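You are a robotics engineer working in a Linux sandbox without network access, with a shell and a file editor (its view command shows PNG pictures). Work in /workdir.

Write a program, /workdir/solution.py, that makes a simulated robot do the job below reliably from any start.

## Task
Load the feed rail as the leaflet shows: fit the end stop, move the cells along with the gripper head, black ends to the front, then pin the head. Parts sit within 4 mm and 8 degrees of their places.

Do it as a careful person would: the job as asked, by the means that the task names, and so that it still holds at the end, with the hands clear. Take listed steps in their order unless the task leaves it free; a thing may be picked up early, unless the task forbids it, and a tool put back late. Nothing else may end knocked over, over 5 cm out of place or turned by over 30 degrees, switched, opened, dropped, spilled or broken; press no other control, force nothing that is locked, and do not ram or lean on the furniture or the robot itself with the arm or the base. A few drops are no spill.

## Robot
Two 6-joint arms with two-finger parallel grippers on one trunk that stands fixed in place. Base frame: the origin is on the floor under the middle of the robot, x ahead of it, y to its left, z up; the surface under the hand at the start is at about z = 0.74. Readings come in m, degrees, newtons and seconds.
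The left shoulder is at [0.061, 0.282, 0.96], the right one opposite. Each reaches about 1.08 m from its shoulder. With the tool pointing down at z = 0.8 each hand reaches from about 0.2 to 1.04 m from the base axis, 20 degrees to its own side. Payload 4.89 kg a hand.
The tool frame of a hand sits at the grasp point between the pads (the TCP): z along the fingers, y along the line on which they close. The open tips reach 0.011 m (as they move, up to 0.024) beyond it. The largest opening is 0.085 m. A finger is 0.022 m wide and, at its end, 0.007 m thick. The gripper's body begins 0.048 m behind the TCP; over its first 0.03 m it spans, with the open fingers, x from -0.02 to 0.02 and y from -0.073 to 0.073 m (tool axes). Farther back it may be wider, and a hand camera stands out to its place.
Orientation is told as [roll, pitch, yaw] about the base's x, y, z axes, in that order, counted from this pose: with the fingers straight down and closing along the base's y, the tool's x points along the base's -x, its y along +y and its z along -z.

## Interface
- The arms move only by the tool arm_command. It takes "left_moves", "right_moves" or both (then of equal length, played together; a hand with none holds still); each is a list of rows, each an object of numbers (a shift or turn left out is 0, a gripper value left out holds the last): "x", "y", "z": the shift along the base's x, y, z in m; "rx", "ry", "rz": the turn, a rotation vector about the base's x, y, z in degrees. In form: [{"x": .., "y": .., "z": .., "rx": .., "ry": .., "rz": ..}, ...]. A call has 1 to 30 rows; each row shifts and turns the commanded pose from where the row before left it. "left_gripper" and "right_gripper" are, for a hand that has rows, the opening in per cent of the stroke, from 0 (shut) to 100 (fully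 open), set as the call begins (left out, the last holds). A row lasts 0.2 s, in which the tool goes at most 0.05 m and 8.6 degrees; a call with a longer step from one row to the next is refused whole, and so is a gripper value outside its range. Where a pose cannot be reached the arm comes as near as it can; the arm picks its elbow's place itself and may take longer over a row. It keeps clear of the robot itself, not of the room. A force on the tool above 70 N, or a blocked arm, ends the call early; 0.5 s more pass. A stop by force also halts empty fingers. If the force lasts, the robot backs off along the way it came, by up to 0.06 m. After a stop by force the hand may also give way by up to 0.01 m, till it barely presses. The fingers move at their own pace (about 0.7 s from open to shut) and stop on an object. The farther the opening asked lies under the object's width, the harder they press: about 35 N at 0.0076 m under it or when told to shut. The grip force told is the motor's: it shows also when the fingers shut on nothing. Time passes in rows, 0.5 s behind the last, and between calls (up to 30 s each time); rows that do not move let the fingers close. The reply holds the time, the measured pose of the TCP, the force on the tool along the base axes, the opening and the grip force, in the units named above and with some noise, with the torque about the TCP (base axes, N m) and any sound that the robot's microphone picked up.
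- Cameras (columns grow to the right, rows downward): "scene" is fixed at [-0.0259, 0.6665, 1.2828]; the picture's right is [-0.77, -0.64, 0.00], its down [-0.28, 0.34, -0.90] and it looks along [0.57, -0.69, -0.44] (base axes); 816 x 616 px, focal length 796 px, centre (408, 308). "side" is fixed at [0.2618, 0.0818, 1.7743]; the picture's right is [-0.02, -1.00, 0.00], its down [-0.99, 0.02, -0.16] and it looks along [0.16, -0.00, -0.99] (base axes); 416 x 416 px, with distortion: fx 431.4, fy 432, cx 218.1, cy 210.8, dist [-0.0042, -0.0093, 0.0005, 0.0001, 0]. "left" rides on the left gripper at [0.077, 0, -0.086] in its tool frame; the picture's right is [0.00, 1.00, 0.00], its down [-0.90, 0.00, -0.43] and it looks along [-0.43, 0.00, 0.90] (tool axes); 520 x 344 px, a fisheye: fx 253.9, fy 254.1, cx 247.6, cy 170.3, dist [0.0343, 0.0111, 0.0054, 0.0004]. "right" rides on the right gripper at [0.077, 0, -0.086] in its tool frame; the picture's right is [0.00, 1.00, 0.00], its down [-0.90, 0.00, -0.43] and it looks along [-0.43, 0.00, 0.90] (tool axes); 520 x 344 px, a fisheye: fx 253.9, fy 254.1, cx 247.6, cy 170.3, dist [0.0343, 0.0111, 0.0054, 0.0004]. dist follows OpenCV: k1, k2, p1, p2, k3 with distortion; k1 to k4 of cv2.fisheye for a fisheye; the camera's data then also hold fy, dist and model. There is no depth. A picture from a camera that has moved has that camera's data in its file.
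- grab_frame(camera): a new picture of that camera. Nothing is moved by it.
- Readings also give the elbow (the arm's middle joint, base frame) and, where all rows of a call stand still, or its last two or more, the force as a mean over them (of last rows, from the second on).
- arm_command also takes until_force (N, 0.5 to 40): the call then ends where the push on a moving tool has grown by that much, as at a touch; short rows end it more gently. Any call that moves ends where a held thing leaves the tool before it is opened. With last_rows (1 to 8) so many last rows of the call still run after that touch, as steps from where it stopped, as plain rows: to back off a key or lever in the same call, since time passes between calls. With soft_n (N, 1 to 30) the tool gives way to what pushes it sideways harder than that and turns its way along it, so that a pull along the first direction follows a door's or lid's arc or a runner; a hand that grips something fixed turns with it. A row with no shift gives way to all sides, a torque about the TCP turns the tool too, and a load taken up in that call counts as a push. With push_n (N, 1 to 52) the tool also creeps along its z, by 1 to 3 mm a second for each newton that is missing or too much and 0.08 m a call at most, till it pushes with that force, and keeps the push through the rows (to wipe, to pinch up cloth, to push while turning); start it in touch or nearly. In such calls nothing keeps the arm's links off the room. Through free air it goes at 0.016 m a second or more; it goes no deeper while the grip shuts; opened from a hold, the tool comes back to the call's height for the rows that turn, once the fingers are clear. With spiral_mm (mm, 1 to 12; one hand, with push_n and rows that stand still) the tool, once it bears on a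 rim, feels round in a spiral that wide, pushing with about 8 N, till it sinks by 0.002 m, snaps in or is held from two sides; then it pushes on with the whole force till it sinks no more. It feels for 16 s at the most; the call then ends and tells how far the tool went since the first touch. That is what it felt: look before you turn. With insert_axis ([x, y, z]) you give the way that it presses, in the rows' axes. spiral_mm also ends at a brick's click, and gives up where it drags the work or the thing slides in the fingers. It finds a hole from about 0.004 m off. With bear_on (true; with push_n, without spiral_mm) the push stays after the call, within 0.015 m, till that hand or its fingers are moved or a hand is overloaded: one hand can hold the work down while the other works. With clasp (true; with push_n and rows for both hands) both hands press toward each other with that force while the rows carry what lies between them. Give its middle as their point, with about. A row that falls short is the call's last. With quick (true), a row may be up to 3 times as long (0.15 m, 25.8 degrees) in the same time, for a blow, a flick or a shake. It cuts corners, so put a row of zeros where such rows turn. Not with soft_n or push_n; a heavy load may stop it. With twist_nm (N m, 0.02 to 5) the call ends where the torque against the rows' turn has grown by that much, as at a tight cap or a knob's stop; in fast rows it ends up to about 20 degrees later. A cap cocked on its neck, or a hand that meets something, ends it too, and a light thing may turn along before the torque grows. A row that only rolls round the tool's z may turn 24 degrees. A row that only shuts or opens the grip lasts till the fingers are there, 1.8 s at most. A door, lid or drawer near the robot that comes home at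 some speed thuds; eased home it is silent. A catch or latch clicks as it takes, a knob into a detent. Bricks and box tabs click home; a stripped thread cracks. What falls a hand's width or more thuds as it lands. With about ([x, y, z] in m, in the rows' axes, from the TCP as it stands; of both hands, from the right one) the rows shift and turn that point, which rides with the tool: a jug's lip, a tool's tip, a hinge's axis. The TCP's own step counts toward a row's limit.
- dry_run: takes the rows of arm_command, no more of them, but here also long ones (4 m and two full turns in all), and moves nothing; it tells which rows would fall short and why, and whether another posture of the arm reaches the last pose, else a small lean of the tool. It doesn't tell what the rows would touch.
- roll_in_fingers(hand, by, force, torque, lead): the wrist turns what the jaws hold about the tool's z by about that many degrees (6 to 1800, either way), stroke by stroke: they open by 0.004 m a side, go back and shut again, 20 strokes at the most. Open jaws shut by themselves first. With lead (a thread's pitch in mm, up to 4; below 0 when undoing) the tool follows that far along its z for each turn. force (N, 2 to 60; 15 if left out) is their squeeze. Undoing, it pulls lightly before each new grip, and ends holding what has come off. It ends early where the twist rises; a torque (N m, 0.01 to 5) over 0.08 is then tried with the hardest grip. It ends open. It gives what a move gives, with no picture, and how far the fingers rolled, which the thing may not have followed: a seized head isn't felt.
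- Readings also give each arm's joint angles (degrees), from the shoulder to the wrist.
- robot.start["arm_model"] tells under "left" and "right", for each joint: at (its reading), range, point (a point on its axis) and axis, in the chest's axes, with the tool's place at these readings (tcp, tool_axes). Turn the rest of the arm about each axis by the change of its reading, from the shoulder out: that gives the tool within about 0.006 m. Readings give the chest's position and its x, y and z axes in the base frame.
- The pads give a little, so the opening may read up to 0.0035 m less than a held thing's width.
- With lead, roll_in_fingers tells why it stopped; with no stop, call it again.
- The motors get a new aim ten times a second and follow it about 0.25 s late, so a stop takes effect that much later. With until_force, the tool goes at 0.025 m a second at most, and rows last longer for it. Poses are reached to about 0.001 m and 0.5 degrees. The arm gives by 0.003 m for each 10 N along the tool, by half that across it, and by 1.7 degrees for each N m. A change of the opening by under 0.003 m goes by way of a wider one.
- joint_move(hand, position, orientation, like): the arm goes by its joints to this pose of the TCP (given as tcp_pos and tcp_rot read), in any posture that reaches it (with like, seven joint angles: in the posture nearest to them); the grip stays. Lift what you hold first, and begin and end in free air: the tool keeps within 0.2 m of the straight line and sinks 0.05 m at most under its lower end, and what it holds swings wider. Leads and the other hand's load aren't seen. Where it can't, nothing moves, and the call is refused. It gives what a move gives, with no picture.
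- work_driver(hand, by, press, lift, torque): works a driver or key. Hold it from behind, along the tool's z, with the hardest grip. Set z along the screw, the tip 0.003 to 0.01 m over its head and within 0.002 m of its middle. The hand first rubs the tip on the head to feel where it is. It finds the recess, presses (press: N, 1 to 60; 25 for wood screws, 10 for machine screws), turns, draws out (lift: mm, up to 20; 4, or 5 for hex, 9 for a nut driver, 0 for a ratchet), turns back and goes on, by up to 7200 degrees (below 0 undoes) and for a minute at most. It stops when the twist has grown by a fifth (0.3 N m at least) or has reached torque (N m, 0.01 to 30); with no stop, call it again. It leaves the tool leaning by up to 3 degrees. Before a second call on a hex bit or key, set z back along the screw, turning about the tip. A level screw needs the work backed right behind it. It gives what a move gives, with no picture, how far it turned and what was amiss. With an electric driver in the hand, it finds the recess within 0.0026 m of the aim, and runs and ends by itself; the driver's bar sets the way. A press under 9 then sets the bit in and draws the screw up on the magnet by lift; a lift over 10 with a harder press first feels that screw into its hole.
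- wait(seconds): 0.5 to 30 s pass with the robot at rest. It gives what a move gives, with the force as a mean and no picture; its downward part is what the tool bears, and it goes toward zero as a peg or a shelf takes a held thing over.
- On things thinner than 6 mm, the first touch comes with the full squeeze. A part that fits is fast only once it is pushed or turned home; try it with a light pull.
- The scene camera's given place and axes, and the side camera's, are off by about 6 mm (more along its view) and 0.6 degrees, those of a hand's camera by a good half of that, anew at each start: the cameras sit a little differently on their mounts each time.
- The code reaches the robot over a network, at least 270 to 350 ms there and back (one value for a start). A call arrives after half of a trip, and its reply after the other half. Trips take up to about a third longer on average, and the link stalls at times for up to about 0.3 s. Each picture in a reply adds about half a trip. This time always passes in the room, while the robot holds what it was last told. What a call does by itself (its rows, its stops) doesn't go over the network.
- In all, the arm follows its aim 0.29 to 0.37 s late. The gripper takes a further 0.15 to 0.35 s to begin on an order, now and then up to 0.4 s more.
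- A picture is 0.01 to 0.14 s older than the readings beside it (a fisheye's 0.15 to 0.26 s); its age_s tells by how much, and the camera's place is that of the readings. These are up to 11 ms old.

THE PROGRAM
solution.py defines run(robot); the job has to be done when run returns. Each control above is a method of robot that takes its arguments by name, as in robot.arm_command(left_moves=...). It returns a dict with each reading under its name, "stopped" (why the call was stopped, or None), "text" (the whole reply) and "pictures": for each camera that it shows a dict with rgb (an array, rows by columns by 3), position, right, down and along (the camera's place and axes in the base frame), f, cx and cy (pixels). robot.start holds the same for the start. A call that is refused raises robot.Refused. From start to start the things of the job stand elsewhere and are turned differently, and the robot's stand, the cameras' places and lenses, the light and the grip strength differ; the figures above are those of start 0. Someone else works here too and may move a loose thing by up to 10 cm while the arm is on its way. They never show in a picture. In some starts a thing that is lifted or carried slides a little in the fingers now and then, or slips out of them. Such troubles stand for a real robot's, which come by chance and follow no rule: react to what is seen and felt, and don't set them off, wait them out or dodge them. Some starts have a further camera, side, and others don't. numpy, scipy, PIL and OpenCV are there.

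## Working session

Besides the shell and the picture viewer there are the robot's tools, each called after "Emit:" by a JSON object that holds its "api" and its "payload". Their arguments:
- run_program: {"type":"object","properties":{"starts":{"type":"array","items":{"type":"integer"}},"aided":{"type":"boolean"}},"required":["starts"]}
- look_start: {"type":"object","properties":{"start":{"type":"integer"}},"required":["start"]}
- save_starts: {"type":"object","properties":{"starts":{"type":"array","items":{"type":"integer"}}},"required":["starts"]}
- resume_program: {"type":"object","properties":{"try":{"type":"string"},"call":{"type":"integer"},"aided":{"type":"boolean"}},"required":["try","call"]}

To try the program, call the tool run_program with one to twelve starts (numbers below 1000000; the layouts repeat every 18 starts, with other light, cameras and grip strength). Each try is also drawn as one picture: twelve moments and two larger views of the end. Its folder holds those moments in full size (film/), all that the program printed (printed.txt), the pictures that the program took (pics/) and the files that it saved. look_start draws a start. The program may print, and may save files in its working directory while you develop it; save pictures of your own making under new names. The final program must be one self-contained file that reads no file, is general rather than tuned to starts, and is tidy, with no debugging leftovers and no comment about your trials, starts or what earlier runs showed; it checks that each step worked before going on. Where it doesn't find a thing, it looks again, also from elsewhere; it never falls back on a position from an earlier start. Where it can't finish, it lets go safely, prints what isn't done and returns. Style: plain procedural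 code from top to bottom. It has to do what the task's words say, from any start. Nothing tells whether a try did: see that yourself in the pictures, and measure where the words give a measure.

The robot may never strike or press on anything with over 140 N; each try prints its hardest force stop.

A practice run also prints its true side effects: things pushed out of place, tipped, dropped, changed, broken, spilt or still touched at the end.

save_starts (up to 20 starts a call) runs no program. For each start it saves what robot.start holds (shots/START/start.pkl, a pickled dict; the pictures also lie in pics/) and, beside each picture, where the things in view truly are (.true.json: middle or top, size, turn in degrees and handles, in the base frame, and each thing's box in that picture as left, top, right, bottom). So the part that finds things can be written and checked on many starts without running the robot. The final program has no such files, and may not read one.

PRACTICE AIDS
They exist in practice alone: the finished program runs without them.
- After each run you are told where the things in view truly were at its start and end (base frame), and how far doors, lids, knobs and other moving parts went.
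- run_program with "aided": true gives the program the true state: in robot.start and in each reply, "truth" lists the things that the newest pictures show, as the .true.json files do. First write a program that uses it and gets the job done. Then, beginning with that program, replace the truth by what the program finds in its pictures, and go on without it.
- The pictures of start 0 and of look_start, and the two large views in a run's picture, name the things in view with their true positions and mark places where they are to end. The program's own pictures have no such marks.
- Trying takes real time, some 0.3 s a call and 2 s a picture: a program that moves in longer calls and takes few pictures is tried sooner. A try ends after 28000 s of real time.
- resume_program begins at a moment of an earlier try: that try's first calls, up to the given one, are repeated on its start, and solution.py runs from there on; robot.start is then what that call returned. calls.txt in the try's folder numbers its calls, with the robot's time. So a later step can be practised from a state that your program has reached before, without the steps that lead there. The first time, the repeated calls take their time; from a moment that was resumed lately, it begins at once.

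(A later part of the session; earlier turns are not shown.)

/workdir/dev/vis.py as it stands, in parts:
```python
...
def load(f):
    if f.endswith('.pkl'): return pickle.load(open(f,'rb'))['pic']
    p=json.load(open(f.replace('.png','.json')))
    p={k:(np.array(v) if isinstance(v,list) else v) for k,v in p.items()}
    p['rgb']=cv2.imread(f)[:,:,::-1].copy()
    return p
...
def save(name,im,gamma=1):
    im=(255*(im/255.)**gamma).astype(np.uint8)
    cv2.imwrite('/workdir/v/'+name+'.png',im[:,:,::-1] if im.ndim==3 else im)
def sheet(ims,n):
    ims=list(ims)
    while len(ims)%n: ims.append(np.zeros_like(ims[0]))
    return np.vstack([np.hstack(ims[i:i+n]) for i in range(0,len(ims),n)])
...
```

```bash
cd /workdir; cat dev/util.py dev/vis.py dev/e4.py truth.py; cat dev/dims.py dev/dims2.py
```

```text
import glob,pickle,os
for f in sorted(glob.glob('/workdir/dev/p[1-4]_*.py')): exec(compile(open(f).read(),f,'exec'))
from vis import save,sheet
def hand_pose(r,h): return np.array(r[h+'_tcp_pos']),Rot.from_euler('xyz',r[h+'_tcp_rot'],degrees=True)
def loadv(f,mount=np.zeros(6)):
    d=pickle.load(open(f,'rb')); r=d['r']; pic=d['pic']
    h=min(('left','right'),key=lambda h:np.linalg.norm(np.array(r[h+'_tcp_pos'])-pic['position']))
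    if isinstance(mount,dict): mount=mount[h]
    v=make_view(pic,hand_pose(r,h),r[h+'_finger_gap'],mount); v['rgb']=pic['rgb']; v['truth']=d.get('truth'); v['hand']=h; v['r']=r; v['file']=f
    return v
def overlay(v,items,k=3,crop=None,fingers=False,gamma=0.75):
    im=cv2.resize((255*(v['rgb']/255.)**gamma).astype(np.uint8),None,fx=k,fy=k,interpolation=cv2.INTER_CUBIC)
    allp=[]
    if fingers: items=items+[(v['fingers'][0],v['fingers'][1],None)]
    for solids,pose,scr in items:
        vv=v if scr is not None else dict(v,fingers=([],pose))
        pts,_,own=outline(vv,solids,pose,scr or [])
        uv=project(v,placed(pose,pts)); allp.append(uv)
        for u in uv: cv2.circle(im,tuple(np.round(((u+.5)*k-.5)*16).astype(int).tolist()),16,(0,255,0),-1,cv2.LINE_AA,4)
    if crop:
        c=np.round((allp[0].mean(0) if len(allp[0]) else np.array([260,170]))*k).astype(int)
        im=np.pad(im,((crop,crop),(crop,crop),(0,0)))[c[1]+crop//2:c[1]+crop//2+crop,c[0]+crop//2:c[0]+crop//2+crop]
    return im[::-1,::-1]
import pickle,cv2,numpy as np,json
def load(f):
    if f.endswith('.pkl'): return pickle.load(open(f,'rb'))['pic']
    p=json.load(open(f.replace('.png','.json')))
    p={k:(np.array(v) if isinstance(v,list) else v) for k,v in p.items()}
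    p['rgb']=cv2.imread(f)[:,:,::-1].copy()
    return p
def project(pic,P):
    d=np.asarray(P,float)-pic['position']
    x,y,z=d@pic['right'],d@pic['down'],d@pic['along']
    if pic.get('model')=='fisheye':
        r=np.hypot(x,y)+1e-12; t=np.arctan2(r,z); k=pic['dist']
        s=t*(1+k[0]*t**2+k[1]*t**4+k[2]*t**6+k[3]*t**8)/r
    else: s=1/z
    return np.stack([pic['cx']+pic['f']*x*s,pic['cy']+pic.get('fy',pic['f'])*y*s],-1)
def ray(pic,uv):
    uv=np.asarray(uv,float)
    a=(uv[...,0]-pic['cx'])/pic['f']; b=(uv[...,1]-pic['cy'])/pic.get('fy',pic['f'])
    if pic.get('model')=='fisheye':
        td=np.hypot(a,b)+1e-12; t=td.copy(); k=pic['dist']
        for _ in range(10): t=td/(1+k[0]*t**2+k[1]*t**4+k[2]*t**6+k[3]*t**8)
        a,b,c=a/td*np.sin(t),b/td*np.sin(t),np.cos(t)
    else: c=np.ones_like(a)
    d=a[...,None]*pic['right']+b[...,None]*pic['down']+c[...,None]*pic['along']
    return d/np.linalg.norm(d,axis=-1,keepdims=True)
def plane(pic,o,u,v,w,h,res):
    a,b=np.meshgrid((np.arange(int(w/res))+.5)*res-w/2,(np.arange(int(h/res))+.5)*res-h/2)
    P=np.array(o)+a[...,None]*np.array(u)+b[...,None]*np.array(v)
    m=project(pic,P).astype(np.float32)
    return cv2.remap(pic['rgb'],m[...,0],m[...,1],cv2.INTER_CUBIC)
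def tri(obs):
    A=np.zeros((3,3));b=np.zeros(3)
    for pic,uv in obs:
        d=ray(pic,uv); M=np.eye(3)-np.outer(d,d); A+=M; b+=M@pic['position']
    P=np.linalg.solve(A,b)
    return P,[np.round(project(p,P)-uv,1) for p,uv in obs]
def save(name,im,gamma=1):
    im=(255*(im/255.)**gamma).astype(np.uint8)
    cv2.imwrite('/workdir/v/'+name+'.png',im[:,:,::-1] if im.ndim==3 else im)
def sheet(ims,n):
    ims=list(ims)
    while len(ims)%n: ims.append(np.zeros_like(ims[0]))
    return np.vstack([np.hstack(ims[i:i+n]) for i in range(0,len(ims),n)])
def top(pic,c,w,h,res=0.0003,grid=0.01):
    im=plane(pic,c,[0,-1,0],[-1,0,0],w,h,res).copy()
    im=(255*(im/255.)**0.7).astype(np.uint8)
    if grid:
        for y in np.arange(np.ceil((c[1]-w/2)/grid),(c[1]+w/2)/grid):
            u=int(round((c[1]+w/2-y*grid)/res-.5)); cv2.line(im,(u,0),(u,12),(255,0,0),1)
            if y%2==0: cv2.putText(im,'%d'%round(y*grid*1000),(u-12,24),0,0.38,(255,0,0),1)
        for x in np.arange(np.ceil((c[0]-h/2)/grid),(c[0]+h/2)/grid):
            v=int(round((c[0]+h/2-x*grid)/res-.5)); cv2.line(im,(0,v),(12,v),(255,0,0),1)
            if x%2==0: cv2.putText(im,'%d'%round(x*grid*1000),(14,v+4),0,0.38,(255,0,0),1)
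    return im
import pickle
import numpy as np
from scipy.spatial.transform import Rotation as Rot
R0=np.diag([-1.,1.,-1.])
S={}; AIM={}
def note(r):
    S['r']=r
    if 'sound' in r['text'].lower() or 'heard' in r['text'].lower(): print([l for l in r['text'].split('\n') if 'sound' in l.lower() or 'heard' in l.lower()],r['time'])
    return r
def pose(h):
    r=S['r']
    return np.array(r[h+'_tcp_pos']),Rot.from_euler('xyz',r[h+'_tcp_rot'],degrees=True)
def go(robot,h,p,rpy=(0,0,0),step=0.04,grip=None,rest=0,via=None,**kw):
    p0,q0=AIM[h]; p=np.array(p,float)
    q=rpy if isinstance(rpy,Rot) else Rot.from_euler('xyz',rpy,degrees=True)
    d=p-p0; w=(q*q0.inv()).as_rotvec(degrees=True)
    if via is not None: w=np.array([0,0,via])
    n=int(max(1,np.ceil(np.linalg.norm(d)/step),np.ceil(np.linalg.norm(w)/8)))
    rows=[dict(zip(['x','y','z','rx','ry','rz'],map(float,np.r_[d,w]/n)))]*n+[{}]*rest
    AIM[h]=(p,q)
    while rows:
        a={h+'_moves':rows[:30]}; rows=rows[30:]
        if grip is not None: a[h+'_gripper']=grip
        r=note(robot.arm_command(**a,**kw))
        if r['stopped']:
            if 'as was asked' not in r['stopped']: print('STOP',r['time'],r['stopped'])
            r=note(robot.wait(seconds=0.5)); AIM[h]=pose(h); r['stopped']=True
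            return r
    e=pose(h)[0]-p
    if np.linalg.norm(e)>0.003 and rest: print('short',e,[l for l in r['text'].split('\n') if ':' not in l or 'short' in l])
    return r
def fine(robot,h,p,rpy,**kw):
    r=go(robot,h,p,rpy,rest=2,**kw)
    e=np.array(p)-pose(h)[0]
    if 0.0004<np.linalg.norm(e)<0.004:
        a=AIM[h]; r=go(robot,h,a[0]+e,a[1],rest=1); AIM[h]=a
        S.setdefault('err',[]).append((np.round(e*1000,1).tolist(),np.round((np.array(p)-pose(h)[0])*1000,1).tolist()))
    return r
def snap(robot,cam,name):
    r=robot.grab_frame(camera=cam)
    pic=r['pictures'][cam]
    S['n']=S.get('n',0)+1
    pickle.dump(dict(pic=pic,truth=r.get('truth'),r={k:v for k,v in S['r'].items() if k!='pictures'}),open(f'{S["n"]:03d}_{name}.pkl','wb'))
    S['t']=r.get('truth')
    return pic
def tr(name,near=None):
    c=[t for t in S['t'] if name in t['name'] or (name=='cell' and 'divider' in t['name'])]
    c=[t for t in c if 'tray' not in t['name']]
    if near is not None: c.sort(key=lambda t:np.linalg.norm(np.array(t['centre'])-near))
    return c[0] if c else None
def view(robot,h,target,dist,rpy,name,grip=100):
    q=Rot.from_euler('xyz',rpy,degrees=True)
    off=q.apply(R0@np.array([0.077,0,-0.086])); al=q.apply(R0@np.array([-0.30,0,0.954]))
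    go(robot,h,np.array(target)-dist*al-off,q,rest=1,grip=grip)
    snap(robot,h,name)
def grip(robot,h,g):
    return note(robot.arm_command(**{h+'_moves':[{}]*2,h+'_gripper':g}))
def rel(h,name):
    p,q=pose(h); t=tr(name,p)
    if t is None: return None,None
    return q.inv().apply(np.array(t['centre'])-p),t
def show(h,name,tag):
    o,t=rel(h,name)
    return f"{tag} {S['r'][h+'_finger_gap']*1000:.1f} "+('none' if t is None else f"{np.round(o*1000,1).tolist()} {(t['yaw']-S['r'][h+'_tcp_rot'][2]+180)%180-90:.0f} {t['tilt']}; ")
def held(h): return S['r'][h+'_finger_gap']>0.012 and S['r'][h+'_grasp_force']>10
def cells():
    print('  rail',[(t['name'][0],*[round(1000*v) for v in t['centre']],round(t['yaw'])) for t in sorted(S['t'],key=lambda t:t['centre'][1]) if t['name'][:3] in('tri','rou','end') and t['centre'][2]>0.79])
def carry(robot,h,name,tag,c,dz,opening,goal,zc,turn=0,lean=0):
    for attempt in range(3):
        go(robot,h,[c[0],c[1],0.93],rest=1,grip=100); snap(robot,h,tag+'_hi')
        t=tr(name,c)
        if t is None: print('lost',tag); return False
        if np.linalg.norm(np.array(t['centre'])-c)>0.002: print('MOVED',tag,c,t)
        c=np.array(t['centre']); y=(t['yaw']+180)%180-90 if name!='lock pin' else 0
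        go(robot,h,c+[0,0,dz+0.055],(0,lean,y),grip=opening,rest=1); snap(robot,h,tag+'_lo')
        t=tr(name,c)
        if t is None or np.linalg.norm(np.array(t['centre'])-c)>0.002: print('MOVED2',tag,c,t); continue
        if abs(t['tilt']-(90 if name=='cell' else 0))>10: print('TIPPED',t); return False
        fine(robot,h,c+[0,0,dz+0.02],(0,lean,y),step=0.02)
        go(robot,h,c+[0,0,dz],(0,lean,y),step=0.005,until_force=6); grip(robot,h,0)
        log=f'{tag} gap {S["r"][h+"_finger_gap"]*1000:.1f} F {S["r"][h+"_grasp_force"]} '
        go(robot,h,[c[0],c[1],zc],(0,lean,y),step=0.02,rest=1)
        snap(robot,h,tag+'_up'); log+=show(h,name,'up')
        if held(h):
            go(robot,h,[goal[0],goal[1],zc],(0,lean,turn),step=0.025,rest=1,via=turn-y)
            snap(robot,h,tag+'_over'); log+=show(h,name,'over')
        o,t=rel(h,name)
        if not held(h) or o is None or np.linalg.norm(o)>0.045:
            print(log,'DROPPED',t)
            go(robot,h,pose(h)[0]+[0,0,0.04],AIM[h][1]); y0=S['r'][h+'_tcp_rot'][2]; y0=y0-360 if y0>100 else y0
            go(robot,h,AIM[h][0],via=-y0)
            view(robot,h,(c+goal)/2,0.33,(0,10,0),tag+'_lost'); t=tr(name,c); print('  now',t)
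            if t is None: return False
            c=np.array(t['centre']); continue
        q=Rot.from_euler('xyz',(0,lean,turn),degrees=True)
        if name=='end stop': q=Rot.from_euler('z',-((t['yaw']+180)%180-90),degrees=True)*pose(h)[1]
        p=np.array(goal)-q.apply(o)
        fine(robot,h,p+[0,0,{'cell':0.014,'end stop':0.018,'lock pin':0.036}[name]],q,step=0.02)
        r=go(robot,h,p-[0,0,0.004],q,step=0.002,until_force=3 if name=='cell' else 8)
        snap(robot,h,tag+'_down'); log+=show(h,name,'down')+f"dz {(pose(h)[0][2]-p[2])*1000:.1f}"
        print(log)
        grip(robot,h,opening-8)
        go(robot,h,AIM[h][0]+[0,0,0.075],q,step=0.025)
        go(robot,h,AIM[h][0],via=-turn if name=='cell' else None,grip=100,rest=1); snap(robot,h,tag+'_done')
        return True
    return False
def run(robot):
    note(robot.start); S['t']=robot.start['truth']
    for h in('left','right'): AIM[h]=pose(h)
    H=np.array(tr('head')['centre']); O=np.array([H[0]-0.0223,H[1]-0.182,0])
    row=sorted([t for t in S['t'] if t['name'][:3] in('tri','rou')],key=lambda t:t['centre'][1])
    stop=np.array(tr('end stop')['centre']); pin=np.array(tr('lock pin')['centre'])
    go(robot,'left',[0.45,0.45,1.1])
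    h='right'
    go(robot,h,[0.53,0,1.12],(0,10,0),rest=1); snap(robot,h,'survey')
    view(robot,h,O+[0.02,-0.12,0.8],0.3,(0,10,0),'cal_r0')
    view(robot,h,O+[0.02,-0.08,0.8],0.24,(0,0,50),'cal_r1')
    view(robot,h,O+[0.02,-0.03,0.8],0.24,(-20,0,0),'cal_r2')
    view(robot,h,O+[0.02,-0.12,0.8],0.24,(20,0,-50),'cal_r3')
    view(robot,h,O+[-0.11,-0.2,0.76],0.36,(0,10,0),'over_r')
    if not carry(robot,h,'end stop','stop',stop,0.028,45,O+[0,-0.152,0.822],0.88): return
    cells()
    go(robot,h,[0.45,-0.45,1.1],grip=100)
    h='left'
    view(robot,h,O+[0.02,0.1,0.8],0.3,(0,10,0),'cal_l0')
    view(robot,h,O+[0.02,0.08,0.8],0.25,(0,0,-50),'cal_l1')
    view(robot,h,O+[0.02,0.03,0.8],0.25,(20,0,0),'cal_l2')
    view(robot,h,O+[0.02,0.12,0.8],0.25,(-20,0,50),'cal_l3')
    view(robot,h,O+[-0.11,0.08,0.76],0.36,(0,10,0),'over_l')
    for i in [0,2,5,4,1,3,6]:
        if not carry(robot,h,'cell',f'c{i}',np.array(row[i]['centre']),0.016,42,O+[0,0.085,0.8065],0.855,-180 if i in(2,3) else 0): return
        t=tr('cell',O+[0,0.085,0.8065]); print('  set',t['centre'],t['yaw'])
        K=O+[0,0.184,0.873]
        go(robot,h,K+[0,0,0.04],grip=45); go(robot,h,K,step=0.02); grip(robot,h,0)
        r=go(robot,h,K+[0,-0.152,0],step=0.005,until_force=15); print('  push',r['left_tcp_pos'],r['left_wrist_force'])
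        if i!=6: go(robot,h,K,step=0.015)
        grip(robot,h,45); go(robot,h,AIM[h][0]+[0,0,0.05])
        if i in(5,1,6): view(robot,h,O+[0,-0.04,0.8],0.22,(0,10,0),f'pushed{i}'); cells()
    go(robot,h,[0.45,0.45,1.1])
    h='right'
    view(robot,h,O+[-0.11,-0.2,0.76],0.36,(0,10,0),'over_r2')
    carry(robot,h,'lock pin','pin',pin,0.0345,45,O+[0.0773,0.0347,0.8275],0.905,0,-15 if O[0]>0.7 else 0)
    print(tr('lock pin')); print(S.get('err')[:6])
    go(robot,h,[0.45,-0.45,1.1],grip=100)
import json,glob,sys
def truth(s):
    out={}
    for f in glob.glob(f'shots/{s}/pics/*.true.json'):
        for t in json.load(open(f))['things']:
            k=(t['name'],tuple(t['centre']))
            out[k]=t
    return list(out.values())
if __name__=='__main__':
  for s in map(int,sys.argv[1:]):
    print('---',s)
    for t in sorted(truth(s),key=lambda t:(t['name'],t['centre'][1])):
        print('  ',{k:v for k,v in t.items() if k not in('box','size')})
from util import *
import sys
def tolim(solid):
    t,l,r=solid
    return np.r_[l.mean(0)[:2],np.ptp(l[:,0])/2,0,l[:,2]] if r else l.T.ravel()
def fromlim(solid,v):
    t,l,r=solid
    return (t,np.array([[v[0]-v[2],v[0]+v[2]],[v[1]-v[2],v[1]+v[2]],v[4:6]]).T,r) if r else (t,v.reshape(3,2).T,r)
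def show(solids):
    for s in solids:
        v=np.round(tolim(s)*1000,1)
        print('    rod("%s", %g, %g, %g, (%g, %g)),'%(s[0],*v[:3],*v[4:]) if s[2] else '    box("%s", (%g, %g), (%g, %g), (%g, %g)),'%(s[0],*v))
def fitdims(solids,obs,nextra,getview,its=(4,3,2,2,2),sig=0.003,esig=None,screens=lambda o,e:[]):
    """obs: list; getview(o,e)->(view,pose,indices of e)"""
    D0=np.array([tolim(s) for s in solids]); D=D0.copy(); e=np.zeros(nextra); n=D.size
    for reach in its:
      cur=[fromlim(s,d) for s,d in zip(solids,D)]
      Ms=[]
      for o in obs:
        v,pose,_=getview(o,e); m=match_edges(v,cur,pose,reach,screens(o,e))
        L=np.array([s[1] for s in cur]); m['frac']=(m['points']-L[m['owner'],0])/(L[m['owner'],1]-L[m['owner'],0]); Ms.append(m)
      def res(o,m,D,e):
        L=np.array([fromlim(s,d)[1] for s,d in zip(solids,D)])
        v,pose,_=getview(o,e)
        return edge_errors(v,pose,dict(m,points=L[m['owner'],0]+m['frac']*(L[m['owner'],1]-L[m['owner'],0])))
      for inner in range(3):
        A=np.zeros((n+nextra,)*2); b=np.zeros(n+nextra); allr=[]
        for o,m in zip(obs,Ms):
            if not len(m['points']): continue
            r=res(o,m,D,e); J=np.zeros((len(r),n+nextra)); allr.append(r)
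            for k in range(6):
                D2=D.copy(); D2[:,k]+=1e-5; J[np.arange(len(r)),m['owner']*6+k]=(res(o,m,D2,e)-r)/1e-5
            for k in getview(o,e)[2]:
                e2=e.copy(); e2[k]+=1e-5; J[:,n+k]=(res(o,m,D,e2)-r)/1e-5
            w=1/(1+(r/(0.25*reach))**2); A+=J.T@(J*w[:,None]); b+=J.T@(w*r)
        W=np.r_[np.full(n,1/sig**2)*3,1/esig**2]
        dx=-np.linalg.solve(A+np.diag(W),b+W*np.r_[(D-D0).ravel(),e])
        D+=dx[:n].reshape(D.shape); e+=dx[n:]
        for s,d,d0 in zip(solids,D,D0):
            if s[2] and d0[5]-d0[4]<0.0005: mid=(d[4]+d[5])/2; d[4],d[5]=mid-0.0001,mid+0.0001
      r=np.concatenate(allr); print(reach,len(r),np.median(abs(r)))
    cur=[fromlim(s,d) for s,d in zip(solids,D)]
    own=np.concatenate([m['owner'] for m in Ms]); print([(i,int((own==i).sum()),round(float(np.median(abs(r[own==i]))),2)) for i in range(len(solids)) if (own==i).any()])
    return cur,e
if __name__=='__main__':
    obs=[]; keys=[]
    HX={0:(0.555,0.182),1:(0.605,0.182),2:(0.505,0.182),7:(0.605,0.182),16:(0.805,0.182)}
    for s,fs in [(0,[f'../runs/003_start0/{h}{i}.pkl' for h in 'lr' for i in range(16)])]+[(s,sorted(glob.glob(f'../runs/005_start{s}/*cal_*.pkl')+glob.glob(f'../runs/005_start{s}/*over_[lr].pkl'))) for s in (1,2,7,16)]:
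        for f in fs:
            v=loadv(f); k=(s,v['hand'])
            if k not in keys: keys.append(k)
            obs.append((v,keys.index(k),np.array([HX[s][0]-0.0228,HX[s][1]-0.182,0.74])))
    def gv(o,e): return mounted(o[0],e[6*o[1]:6*o[1]+6]),(o[2],Rot.identity()),range(6*o[1],6*o[1]+6)
    cur,e=fitdims(RAIL+HEAD,obs,6*len(keys),gv,its=(8,6,4,3,2,2),esig=np.full(6*len(keys),0.02))
    show(cur)
    for i,k in enumerate(keys): print(k,np.round(e[6*i:6*i+3]*1000,2),np.round(np.degrees(e[6*i+3:6*i+6]),2))
    pickle.dump({k:e[6*i:6*i+6] for i,k in enumerate(keys)},open('mounts.pkl','wb'))
from dims import *
obs=[]; keys=[]
HX={0:(0.555,0.182),1:(0.605,0.182),2:(0.505,0.182),7:(0.605,0.182),16:(0.805,0.182)}
M=pickle.load(open('mounts.pkl','rb'))
for s,fs in [(0,[f'../runs/003_start0/{h}{i}.pkl' for h in 'lr' for i in range(16)])]+[(s,sorted(glob.glob(f'../runs/005_start{s}/*cal_*.pkl')+glob.glob(f'../runs/005_start{s}/*over_[lr].pkl'))) for s in (1,2,7,16)]:
    for f in fs:
        v=loadv(f); k=(s,v['hand'])
        if k not in keys: keys.append(k)
        obs.append((v,keys.index(k),np.array([HX[s][0]-0.0228,HX[s][1]-0.182,0.74])))
n=len(keys)
for mode in ('intr','kin','plain'):
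    def gv(o,e):
        x=e[9*o[1]:9*o[1]+9]; v=mounted(o[0],M[keys[o[1]]]+x[:6]); p=o[2]
        if mode=='intr': v['focal']=v['focal']*(1+x[6]); v['middle']=v['middle']+100*x[7:9]
        if mode=='kin': p=p+x[6:9]
        return v,(p,Rot.identity()),range(9*o[1],9*o[1]+9)
    cur,e=fitdims(RAIL+HEAD,obs,9*n,gv,its=(3,2,2),sig=0.001,esig=np.full(9*n,0.02 if mode!='kin' else 0.005))
    for i,k in enumerate(keys):
        x=e[9*i:9*i+9]; m=M[k]+x[:6]; print(k,np.round(m[:3]*1000,2),np.round(np.degrees(m[3:]),2),np.round(x[6:]*(100 if mode=='intr' else 1000),2))
show([c for c in cur if c[0]!='skip'])
pickle.dump({k:M[k]+e[9*i:9*i+6] for i,k in enumerate(keys)},open('mounts2.pkl','wb'))
```

```bash
cd /workdir; ls runs/005_start1 | head -100; ls runs/004_start0 | head -80; ls shots/3 shots/3/pics; cat dev/base.py | head -30
```

```text
001_survey.pkl
002_cal_r0.pkl
003_cal_r1.pkl
004_cal_r2.pkl
005_cal_r3.pkl
006_over_r.pkl
007_stop_hi.pkl
008_stop_lo.pkl
009_stop_up.pkl
010_stop_over.pkl
011_stop_down.pkl
012_stop_done.pkl
013_cal_l0.pkl
014_cal_l1.pkl
015_cal_l2.pkl
016_cal_l3.pkl
017_over_l.pkl
018_c0_hi.pkl
019_c0_lo.pkl
020_c0_up.pkl
021_c0_over.pkl
022_c0_down.pkl
023_c0_done.pkl
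024_c2_hi.pkl
025_c2_lo.pkl
026_c2_up.pkl
027_c2_over.pkl
028_c2_down.pkl
029_c2_done.pkl
030_c5_hi.pkl
031_c5_lo.pkl
032_c5_up.pkl
033_c5_over.pkl
034_c5_down.pkl
035_c5_done.pkl
036_pushed5.pkl
037_c4_hi.pkl
038_c4_lo.pkl
039_c4_up.pkl
040_c4_over.pkl
041_c4_down.pkl
042_c4_done.pkl
043_c1_hi.pkl
044_c1_lo.pkl
045_c1_up.pkl
046_c1_over.pkl
047_c1_down.pkl
048_c1_done.pkl
049_pushed1.pkl
050_c3_hi.pkl
051_c3_lo.pkl
052_c3_up.pkl
053_c3_over.pkl
054_c3_down.pkl
055_c3_done.pkl
056_c6_hi.pkl
057_c6_lo.pkl
058_c6_up.pkl
059_c6_over.pkl
060_c6_down.pkl
061_c6_done.pkl
062_pushed6.pkl
063_over_r2.pkl
064_pin_hi.pkl
065_pin_lo.pkl
066_pin_up.pkl
067_pin_over.pkl
068_pin_down.pkl
069_pin_done.pkl
calls.txt
film
film.png
pics
printed.txt
solution.py
c0_done.pkl
c0_lo.pkl
c0_over.pkl
c0_up.pkl
c1_done.pkl
c1_lo.pkl
c1_over.pkl
c1_up.pkl
c2_done.pkl
c2_lo.pkl
c2_over.pkl
c2_up.pkl
c3_done.pkl
c3_lo.pkl
c3_over.pkl
c3_up.pkl
c4_done.pkl
c4_lo.pkl
c4_over.pkl
c4_up.pkl
c5_done.pkl
c5_lo.pkl
c5_over.pkl
c5_up.pkl
c6_done.pkl
c6_lo.pkl
c6_over.pkl
c6_up.pkl
cal_l0.pkl
cal_l1.pkl
cal_l2.pkl
cal_l3.pkl
cal_r0.pkl
cal_r1.pkl
cal_r2.pkl
cal_r3.pkl
calls.txt
end.pkl
film
film.png
over_l.pkl
over_r.pkl
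over_r2.pkl
pics
pin_down.pkl
pin_grip.pkl
pin_hi.pkl
pin_lo.pkl
pin_over.pkl
pin_up.pkl
printed.txt
push4.pkl
push5.pkl
push6.pkl
pushed4.pkl
pushed5.pkl
pushed6.pkl
s0.pkl
s1.pkl
solution.py
stop_done.pkl
stop_down.pkl
stop_grip.pkl
stop_hi.pkl
stop_lo.pkl
stop_over.pkl
stop_up.pkl
shots/3:
pics
start.pkl

shots/3/pics:
000_left.json
000_left.png
000_left.true.json
000_right.json
000_right.png
000_right.true.json
000_scene.json
000_scene.png
000_scene.true.json
000_side.json
000_side.png
000_side.true.json
import pickle
import numpy as np
from scipy.spatial.transform import Rotation as Rot
R0=np.diag([-1.,1.,-1.])
S={}
def note(r):
    S['r']=r
    return r
def pose(h):
    r=S['r']
    return np.array(r[h+'_tcp_pos']),Rot.from_euler('xyz',r[h+'_tcp_rot'],degrees=True)
def go(robot,h,p,rpy=(0,0,0),step=0.04,grip=None,**kw):
    p0,q0=pose(h)
    q=rpy if isinstance(rpy,Rot) else Rot.from_euler('xyz',rpy,degrees=True)
    d=np.array(p)-p0; w=(q*q0.inv()).as_rotvec(degrees=True)
    n=int(max(1,np.ceil(np.linalg.norm(d)/step),np.ceil(np.linalg.norm(w)/8)))
    row=dict(zip(['x','y','z','rx','ry','rz'],map(float,np.r_[d,w]/n)))
    while n>0:
        a={h+'_moves':[row]*min(n,30)}
        if grip is not None: a[h+'_gripper']=grip
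        r=note(robot.arm_command(**a,**kw)); n-=30
        if r['stopped']: print('stopped',r['stopped'][:100] if 'as was asked' not in r['stopped'] else 'touch');break
    return r
N=[0]
def snap(robot,cam,name):
    r=robot.grab_frame(camera=cam)
    pic=r['pictures'][cam]
    pickle.dump(dict(pic=pic,r={k:v for k,v in S['r'].items() if k!='pictures'}),open(f'{name}.pkl','wb'))
    return pic
```

View /workdir/start0/pics/000_scene.png

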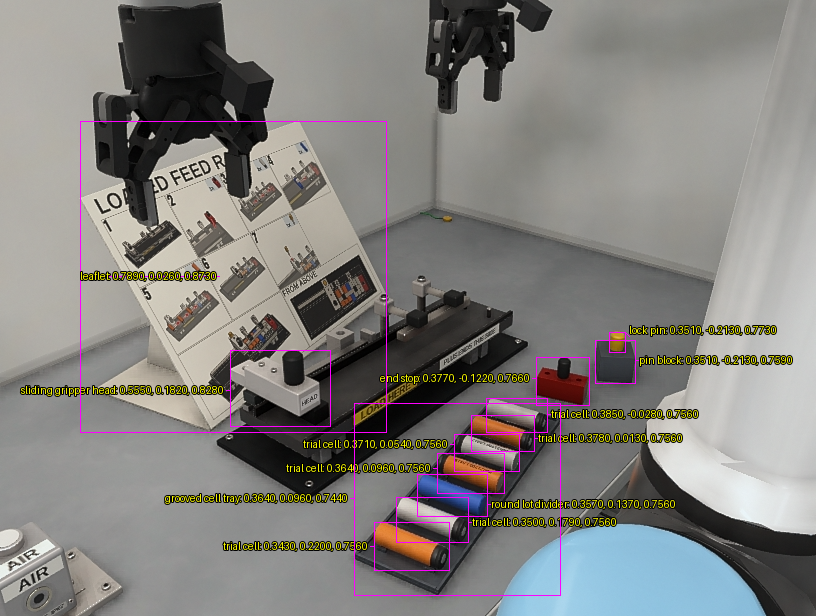

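```bash
cd /workdir/dev; export OMP_NUM_THREADS=1; cat > sh1.py <<'E'
from util import *
import sys
def im(f):
    v=pickle.load(open(f,'rb'))['pic']['rgb']; return (255*(v/255.)**0.8).astype(np.uint8)[::-1,::-1]
d=sys.argv[1]; names=sys.argv[3:]
fs=[sorted(glob.glob(f'../runs/{d}/*{n}.pkl'))[0] for n in names]
save('a',sheet([im(f) for f in fs],int(sys.argv[2])))
E
python sh1.py 005_start1 3 survey over_r stop_hi stop_lo stop_up stop_over over_l c0_hi c0_lo c0_up c0_over c2_over
```

```text
(no output)
```

View /workdir/v/a.png

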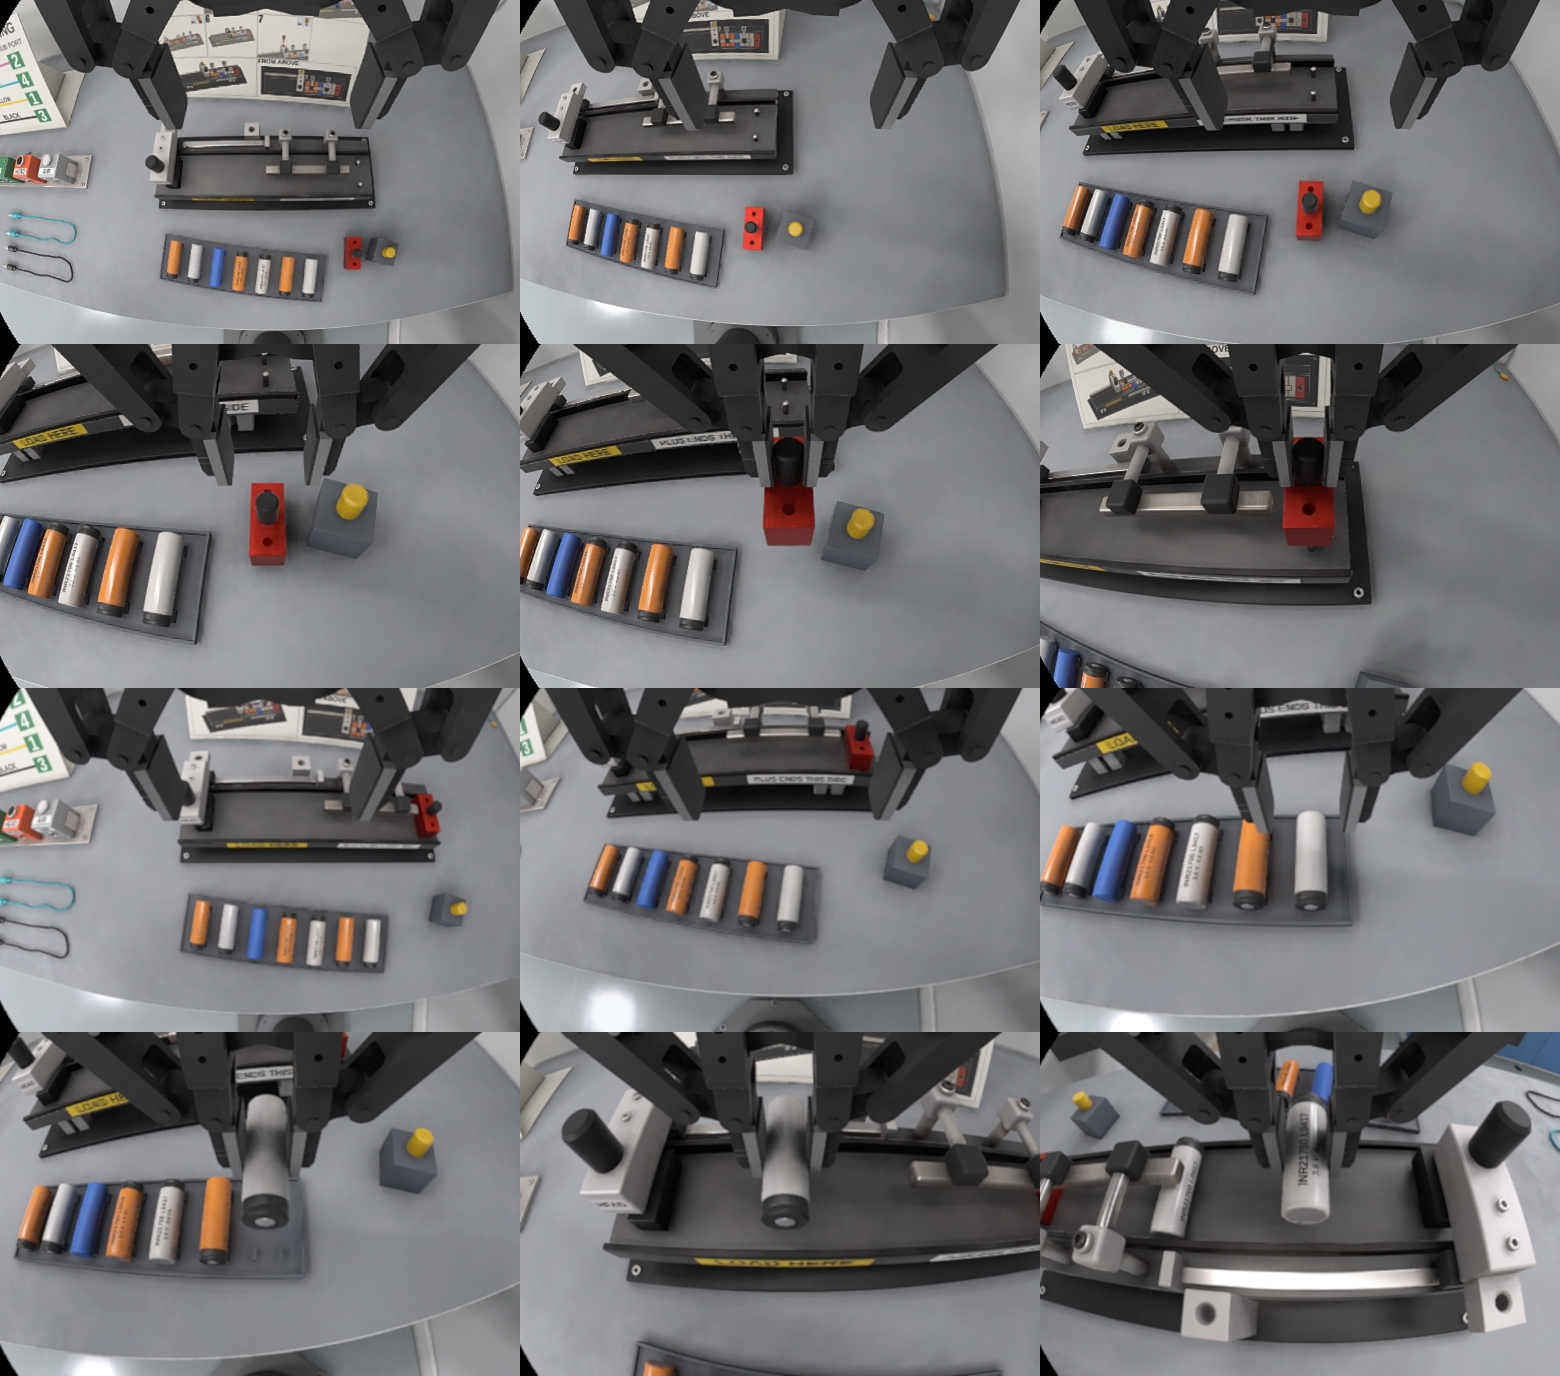

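```bash
cd /workdir/dev; export OMP_NUM_THREADS=1; sed -i "s/for mode in ('intr','kin','plain'):/for mode in ('kin',):/; s/its=(3,2,2),sig=0.001/its=(4,3,2,2,2),sig=0.002/" dims2.py; cat >> dims2.py <<'E'

pickle.dump({k:e[9*i+6:9*i+9] for i,k in enumerate(keys)},open('kin.pkl','wb'))
E
time python dims2.py
cat > sh2.py <<'E'
from util import *
def im(f,c,w,k):
    v=pickle.load(open(f,'rb'))['pic']['rgb']; v=(255*(v/255.)**0.6).astype(np.uint8)[::-1,::-1]
    return cv2.resize(v[c[1]-w:c[1]+w,c[0]-w:c[0]+w],None,fx=k,fy=k,interpolation=cv2.INTER_CUBIC)
d='../runs/004_start0/'
save('a',sheet([im(d+n+'.pkl',c,90,2.5) for n,c in [('c0_up',(268,125)),('c2_up',(268,125)),('c4_up',(268,125)),('c1_lo',(268,180)),('pin_up',(268,125)),('pin_over',(268,135)),('pin_lo',(268,180)),('stop_over',(268,145)),('stop_lo',(268,180))]],3))
E
python sh2.py
```

```text
4 36793 0.19779330830475383
3 32843 0.18489515193432016
2 37504 0.17826067696834053
2 34452 0.17578464168350982
2 39790 0.17881435758550357
[(0, 8963, 0.16), (1, 1165, 0.13), (2, 982, 0.13), (3, 136, 0.09), (4, 1891, 0.21), (5, 2437, 0.21), (6, 9698, 0.21), (7, 1638, 0.15), (8, 1075, 0.16), (9, 947, 0.15), (10, 723, 0.2), (11, 485, 0.15), (19, 2627, 0.15), (20, 1144, 0.24), (21, 1953, 0.16), (22, 1824, 0.21), (23, 1091, 0.26), (24, 1001, 0.23), (25, 10, 1.06)]
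(0, 'left') [ 2.57 -0.37 -2.96] [-0.07 -0.26  0.14] [-0.33 -0.33  1.25]
(0, 'right') [ 0.06 -2.55 -2.36] [-0.02  0.19 -0.37] [0.83 1.17 1.24]
(1, 'right') [-0.79 -2.27 -2.46] [-0.08 -0.12  0.07] [0.5 0.1 0.5]
(1, 'left') [-2.83 -0.16 -1.7 ] [0.1  0.15 0.01] [-0.79 -0.36  0.83]
(2, 'right') [ 1.   -3.41 -1.73] [-0.05 -0.08  0.01] [-0.22  1.37  0.56]
(2, 'left') [-1.43 -1.87  1.74] [-0.22 -0.17  0.02] [-0.3  -0.78  1.07]
(7, 'right') [-0.1   0.97 -4.57] [ 0.23 -0.37  0.28] [0.12 1.6  1.01]
(7, 'left') [-1.58 -3.09  3.76] [ 0.3  -0.06  0.35] [-0.18 -0.47  1.46]
(16, 'right') [-2.43 -0.28  1.42] [ 0.05 -0.07  0.16] [ 0.43 -0.07  0.84]
(16, 'left') [-2.66 -0.78  0.37] [-0.25  0.21 -0.09] [-0.72 -0.37  0.87]
    box("dark", (-55, 96), (-205.1, 225.2), (4.6, 4.7)),
    box("dark", (-41.4, 66.3), (-180, 210.3), (40.7, 54.1)),
    box("dark", (-41.7, -36.8), (-179.4, 209.8), (55.4, 60)),
    box("dark", (36.8, 41.5), (-178.8, 210.4), (55, 66.7)),
    box("light", (66.8, 90.5), (22.3, 47.8), (7.4, 74)),
    rod("dark", 77.9, 35.1, 5.3, (73.6, 73.8)),
    box("light", (52, 62.1), (14.9, 162.8), (61.3, 61.3)),
    box("light", (45.9, 65.9), (4.3, 12.2), (72.6, 72.6)),
    rod("light", -45, -193.1, 4.6, (8.8, 9)),
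    rod("light", 86.2, -193.3, 4.7, (8.4, 8.6)),
    rod("light", -45.2, 213.4, 4.6, (8.9, 9.1)),
    rod("light", 86.1, 213.2, 4.5, (8.7, 8.9)),
    box("light", (-21.7, 63.1), (168.5, 199.9), (77, 103.3)),
    box("light", (62.6, 90.6), (171.5, 198), (87.8, 91)),
    rod("dark", -0, 184.2, 10.7, (105.4, 134.2)),
    rod("dark", 78, 184.5, 4.7, (90, 90.2)),
    rod("dark", 51.9, 184.3, 1.7, (107.1, 107.3)),
    rod("dark", 31.9, 184.3, 1.6, (107, 107.2)),
    box("dark", (-27, 26.7), (160, 182.5), (58, 77.4)),
real	0m44.011s
user	0m42.477s
sys	0m1.169s
```

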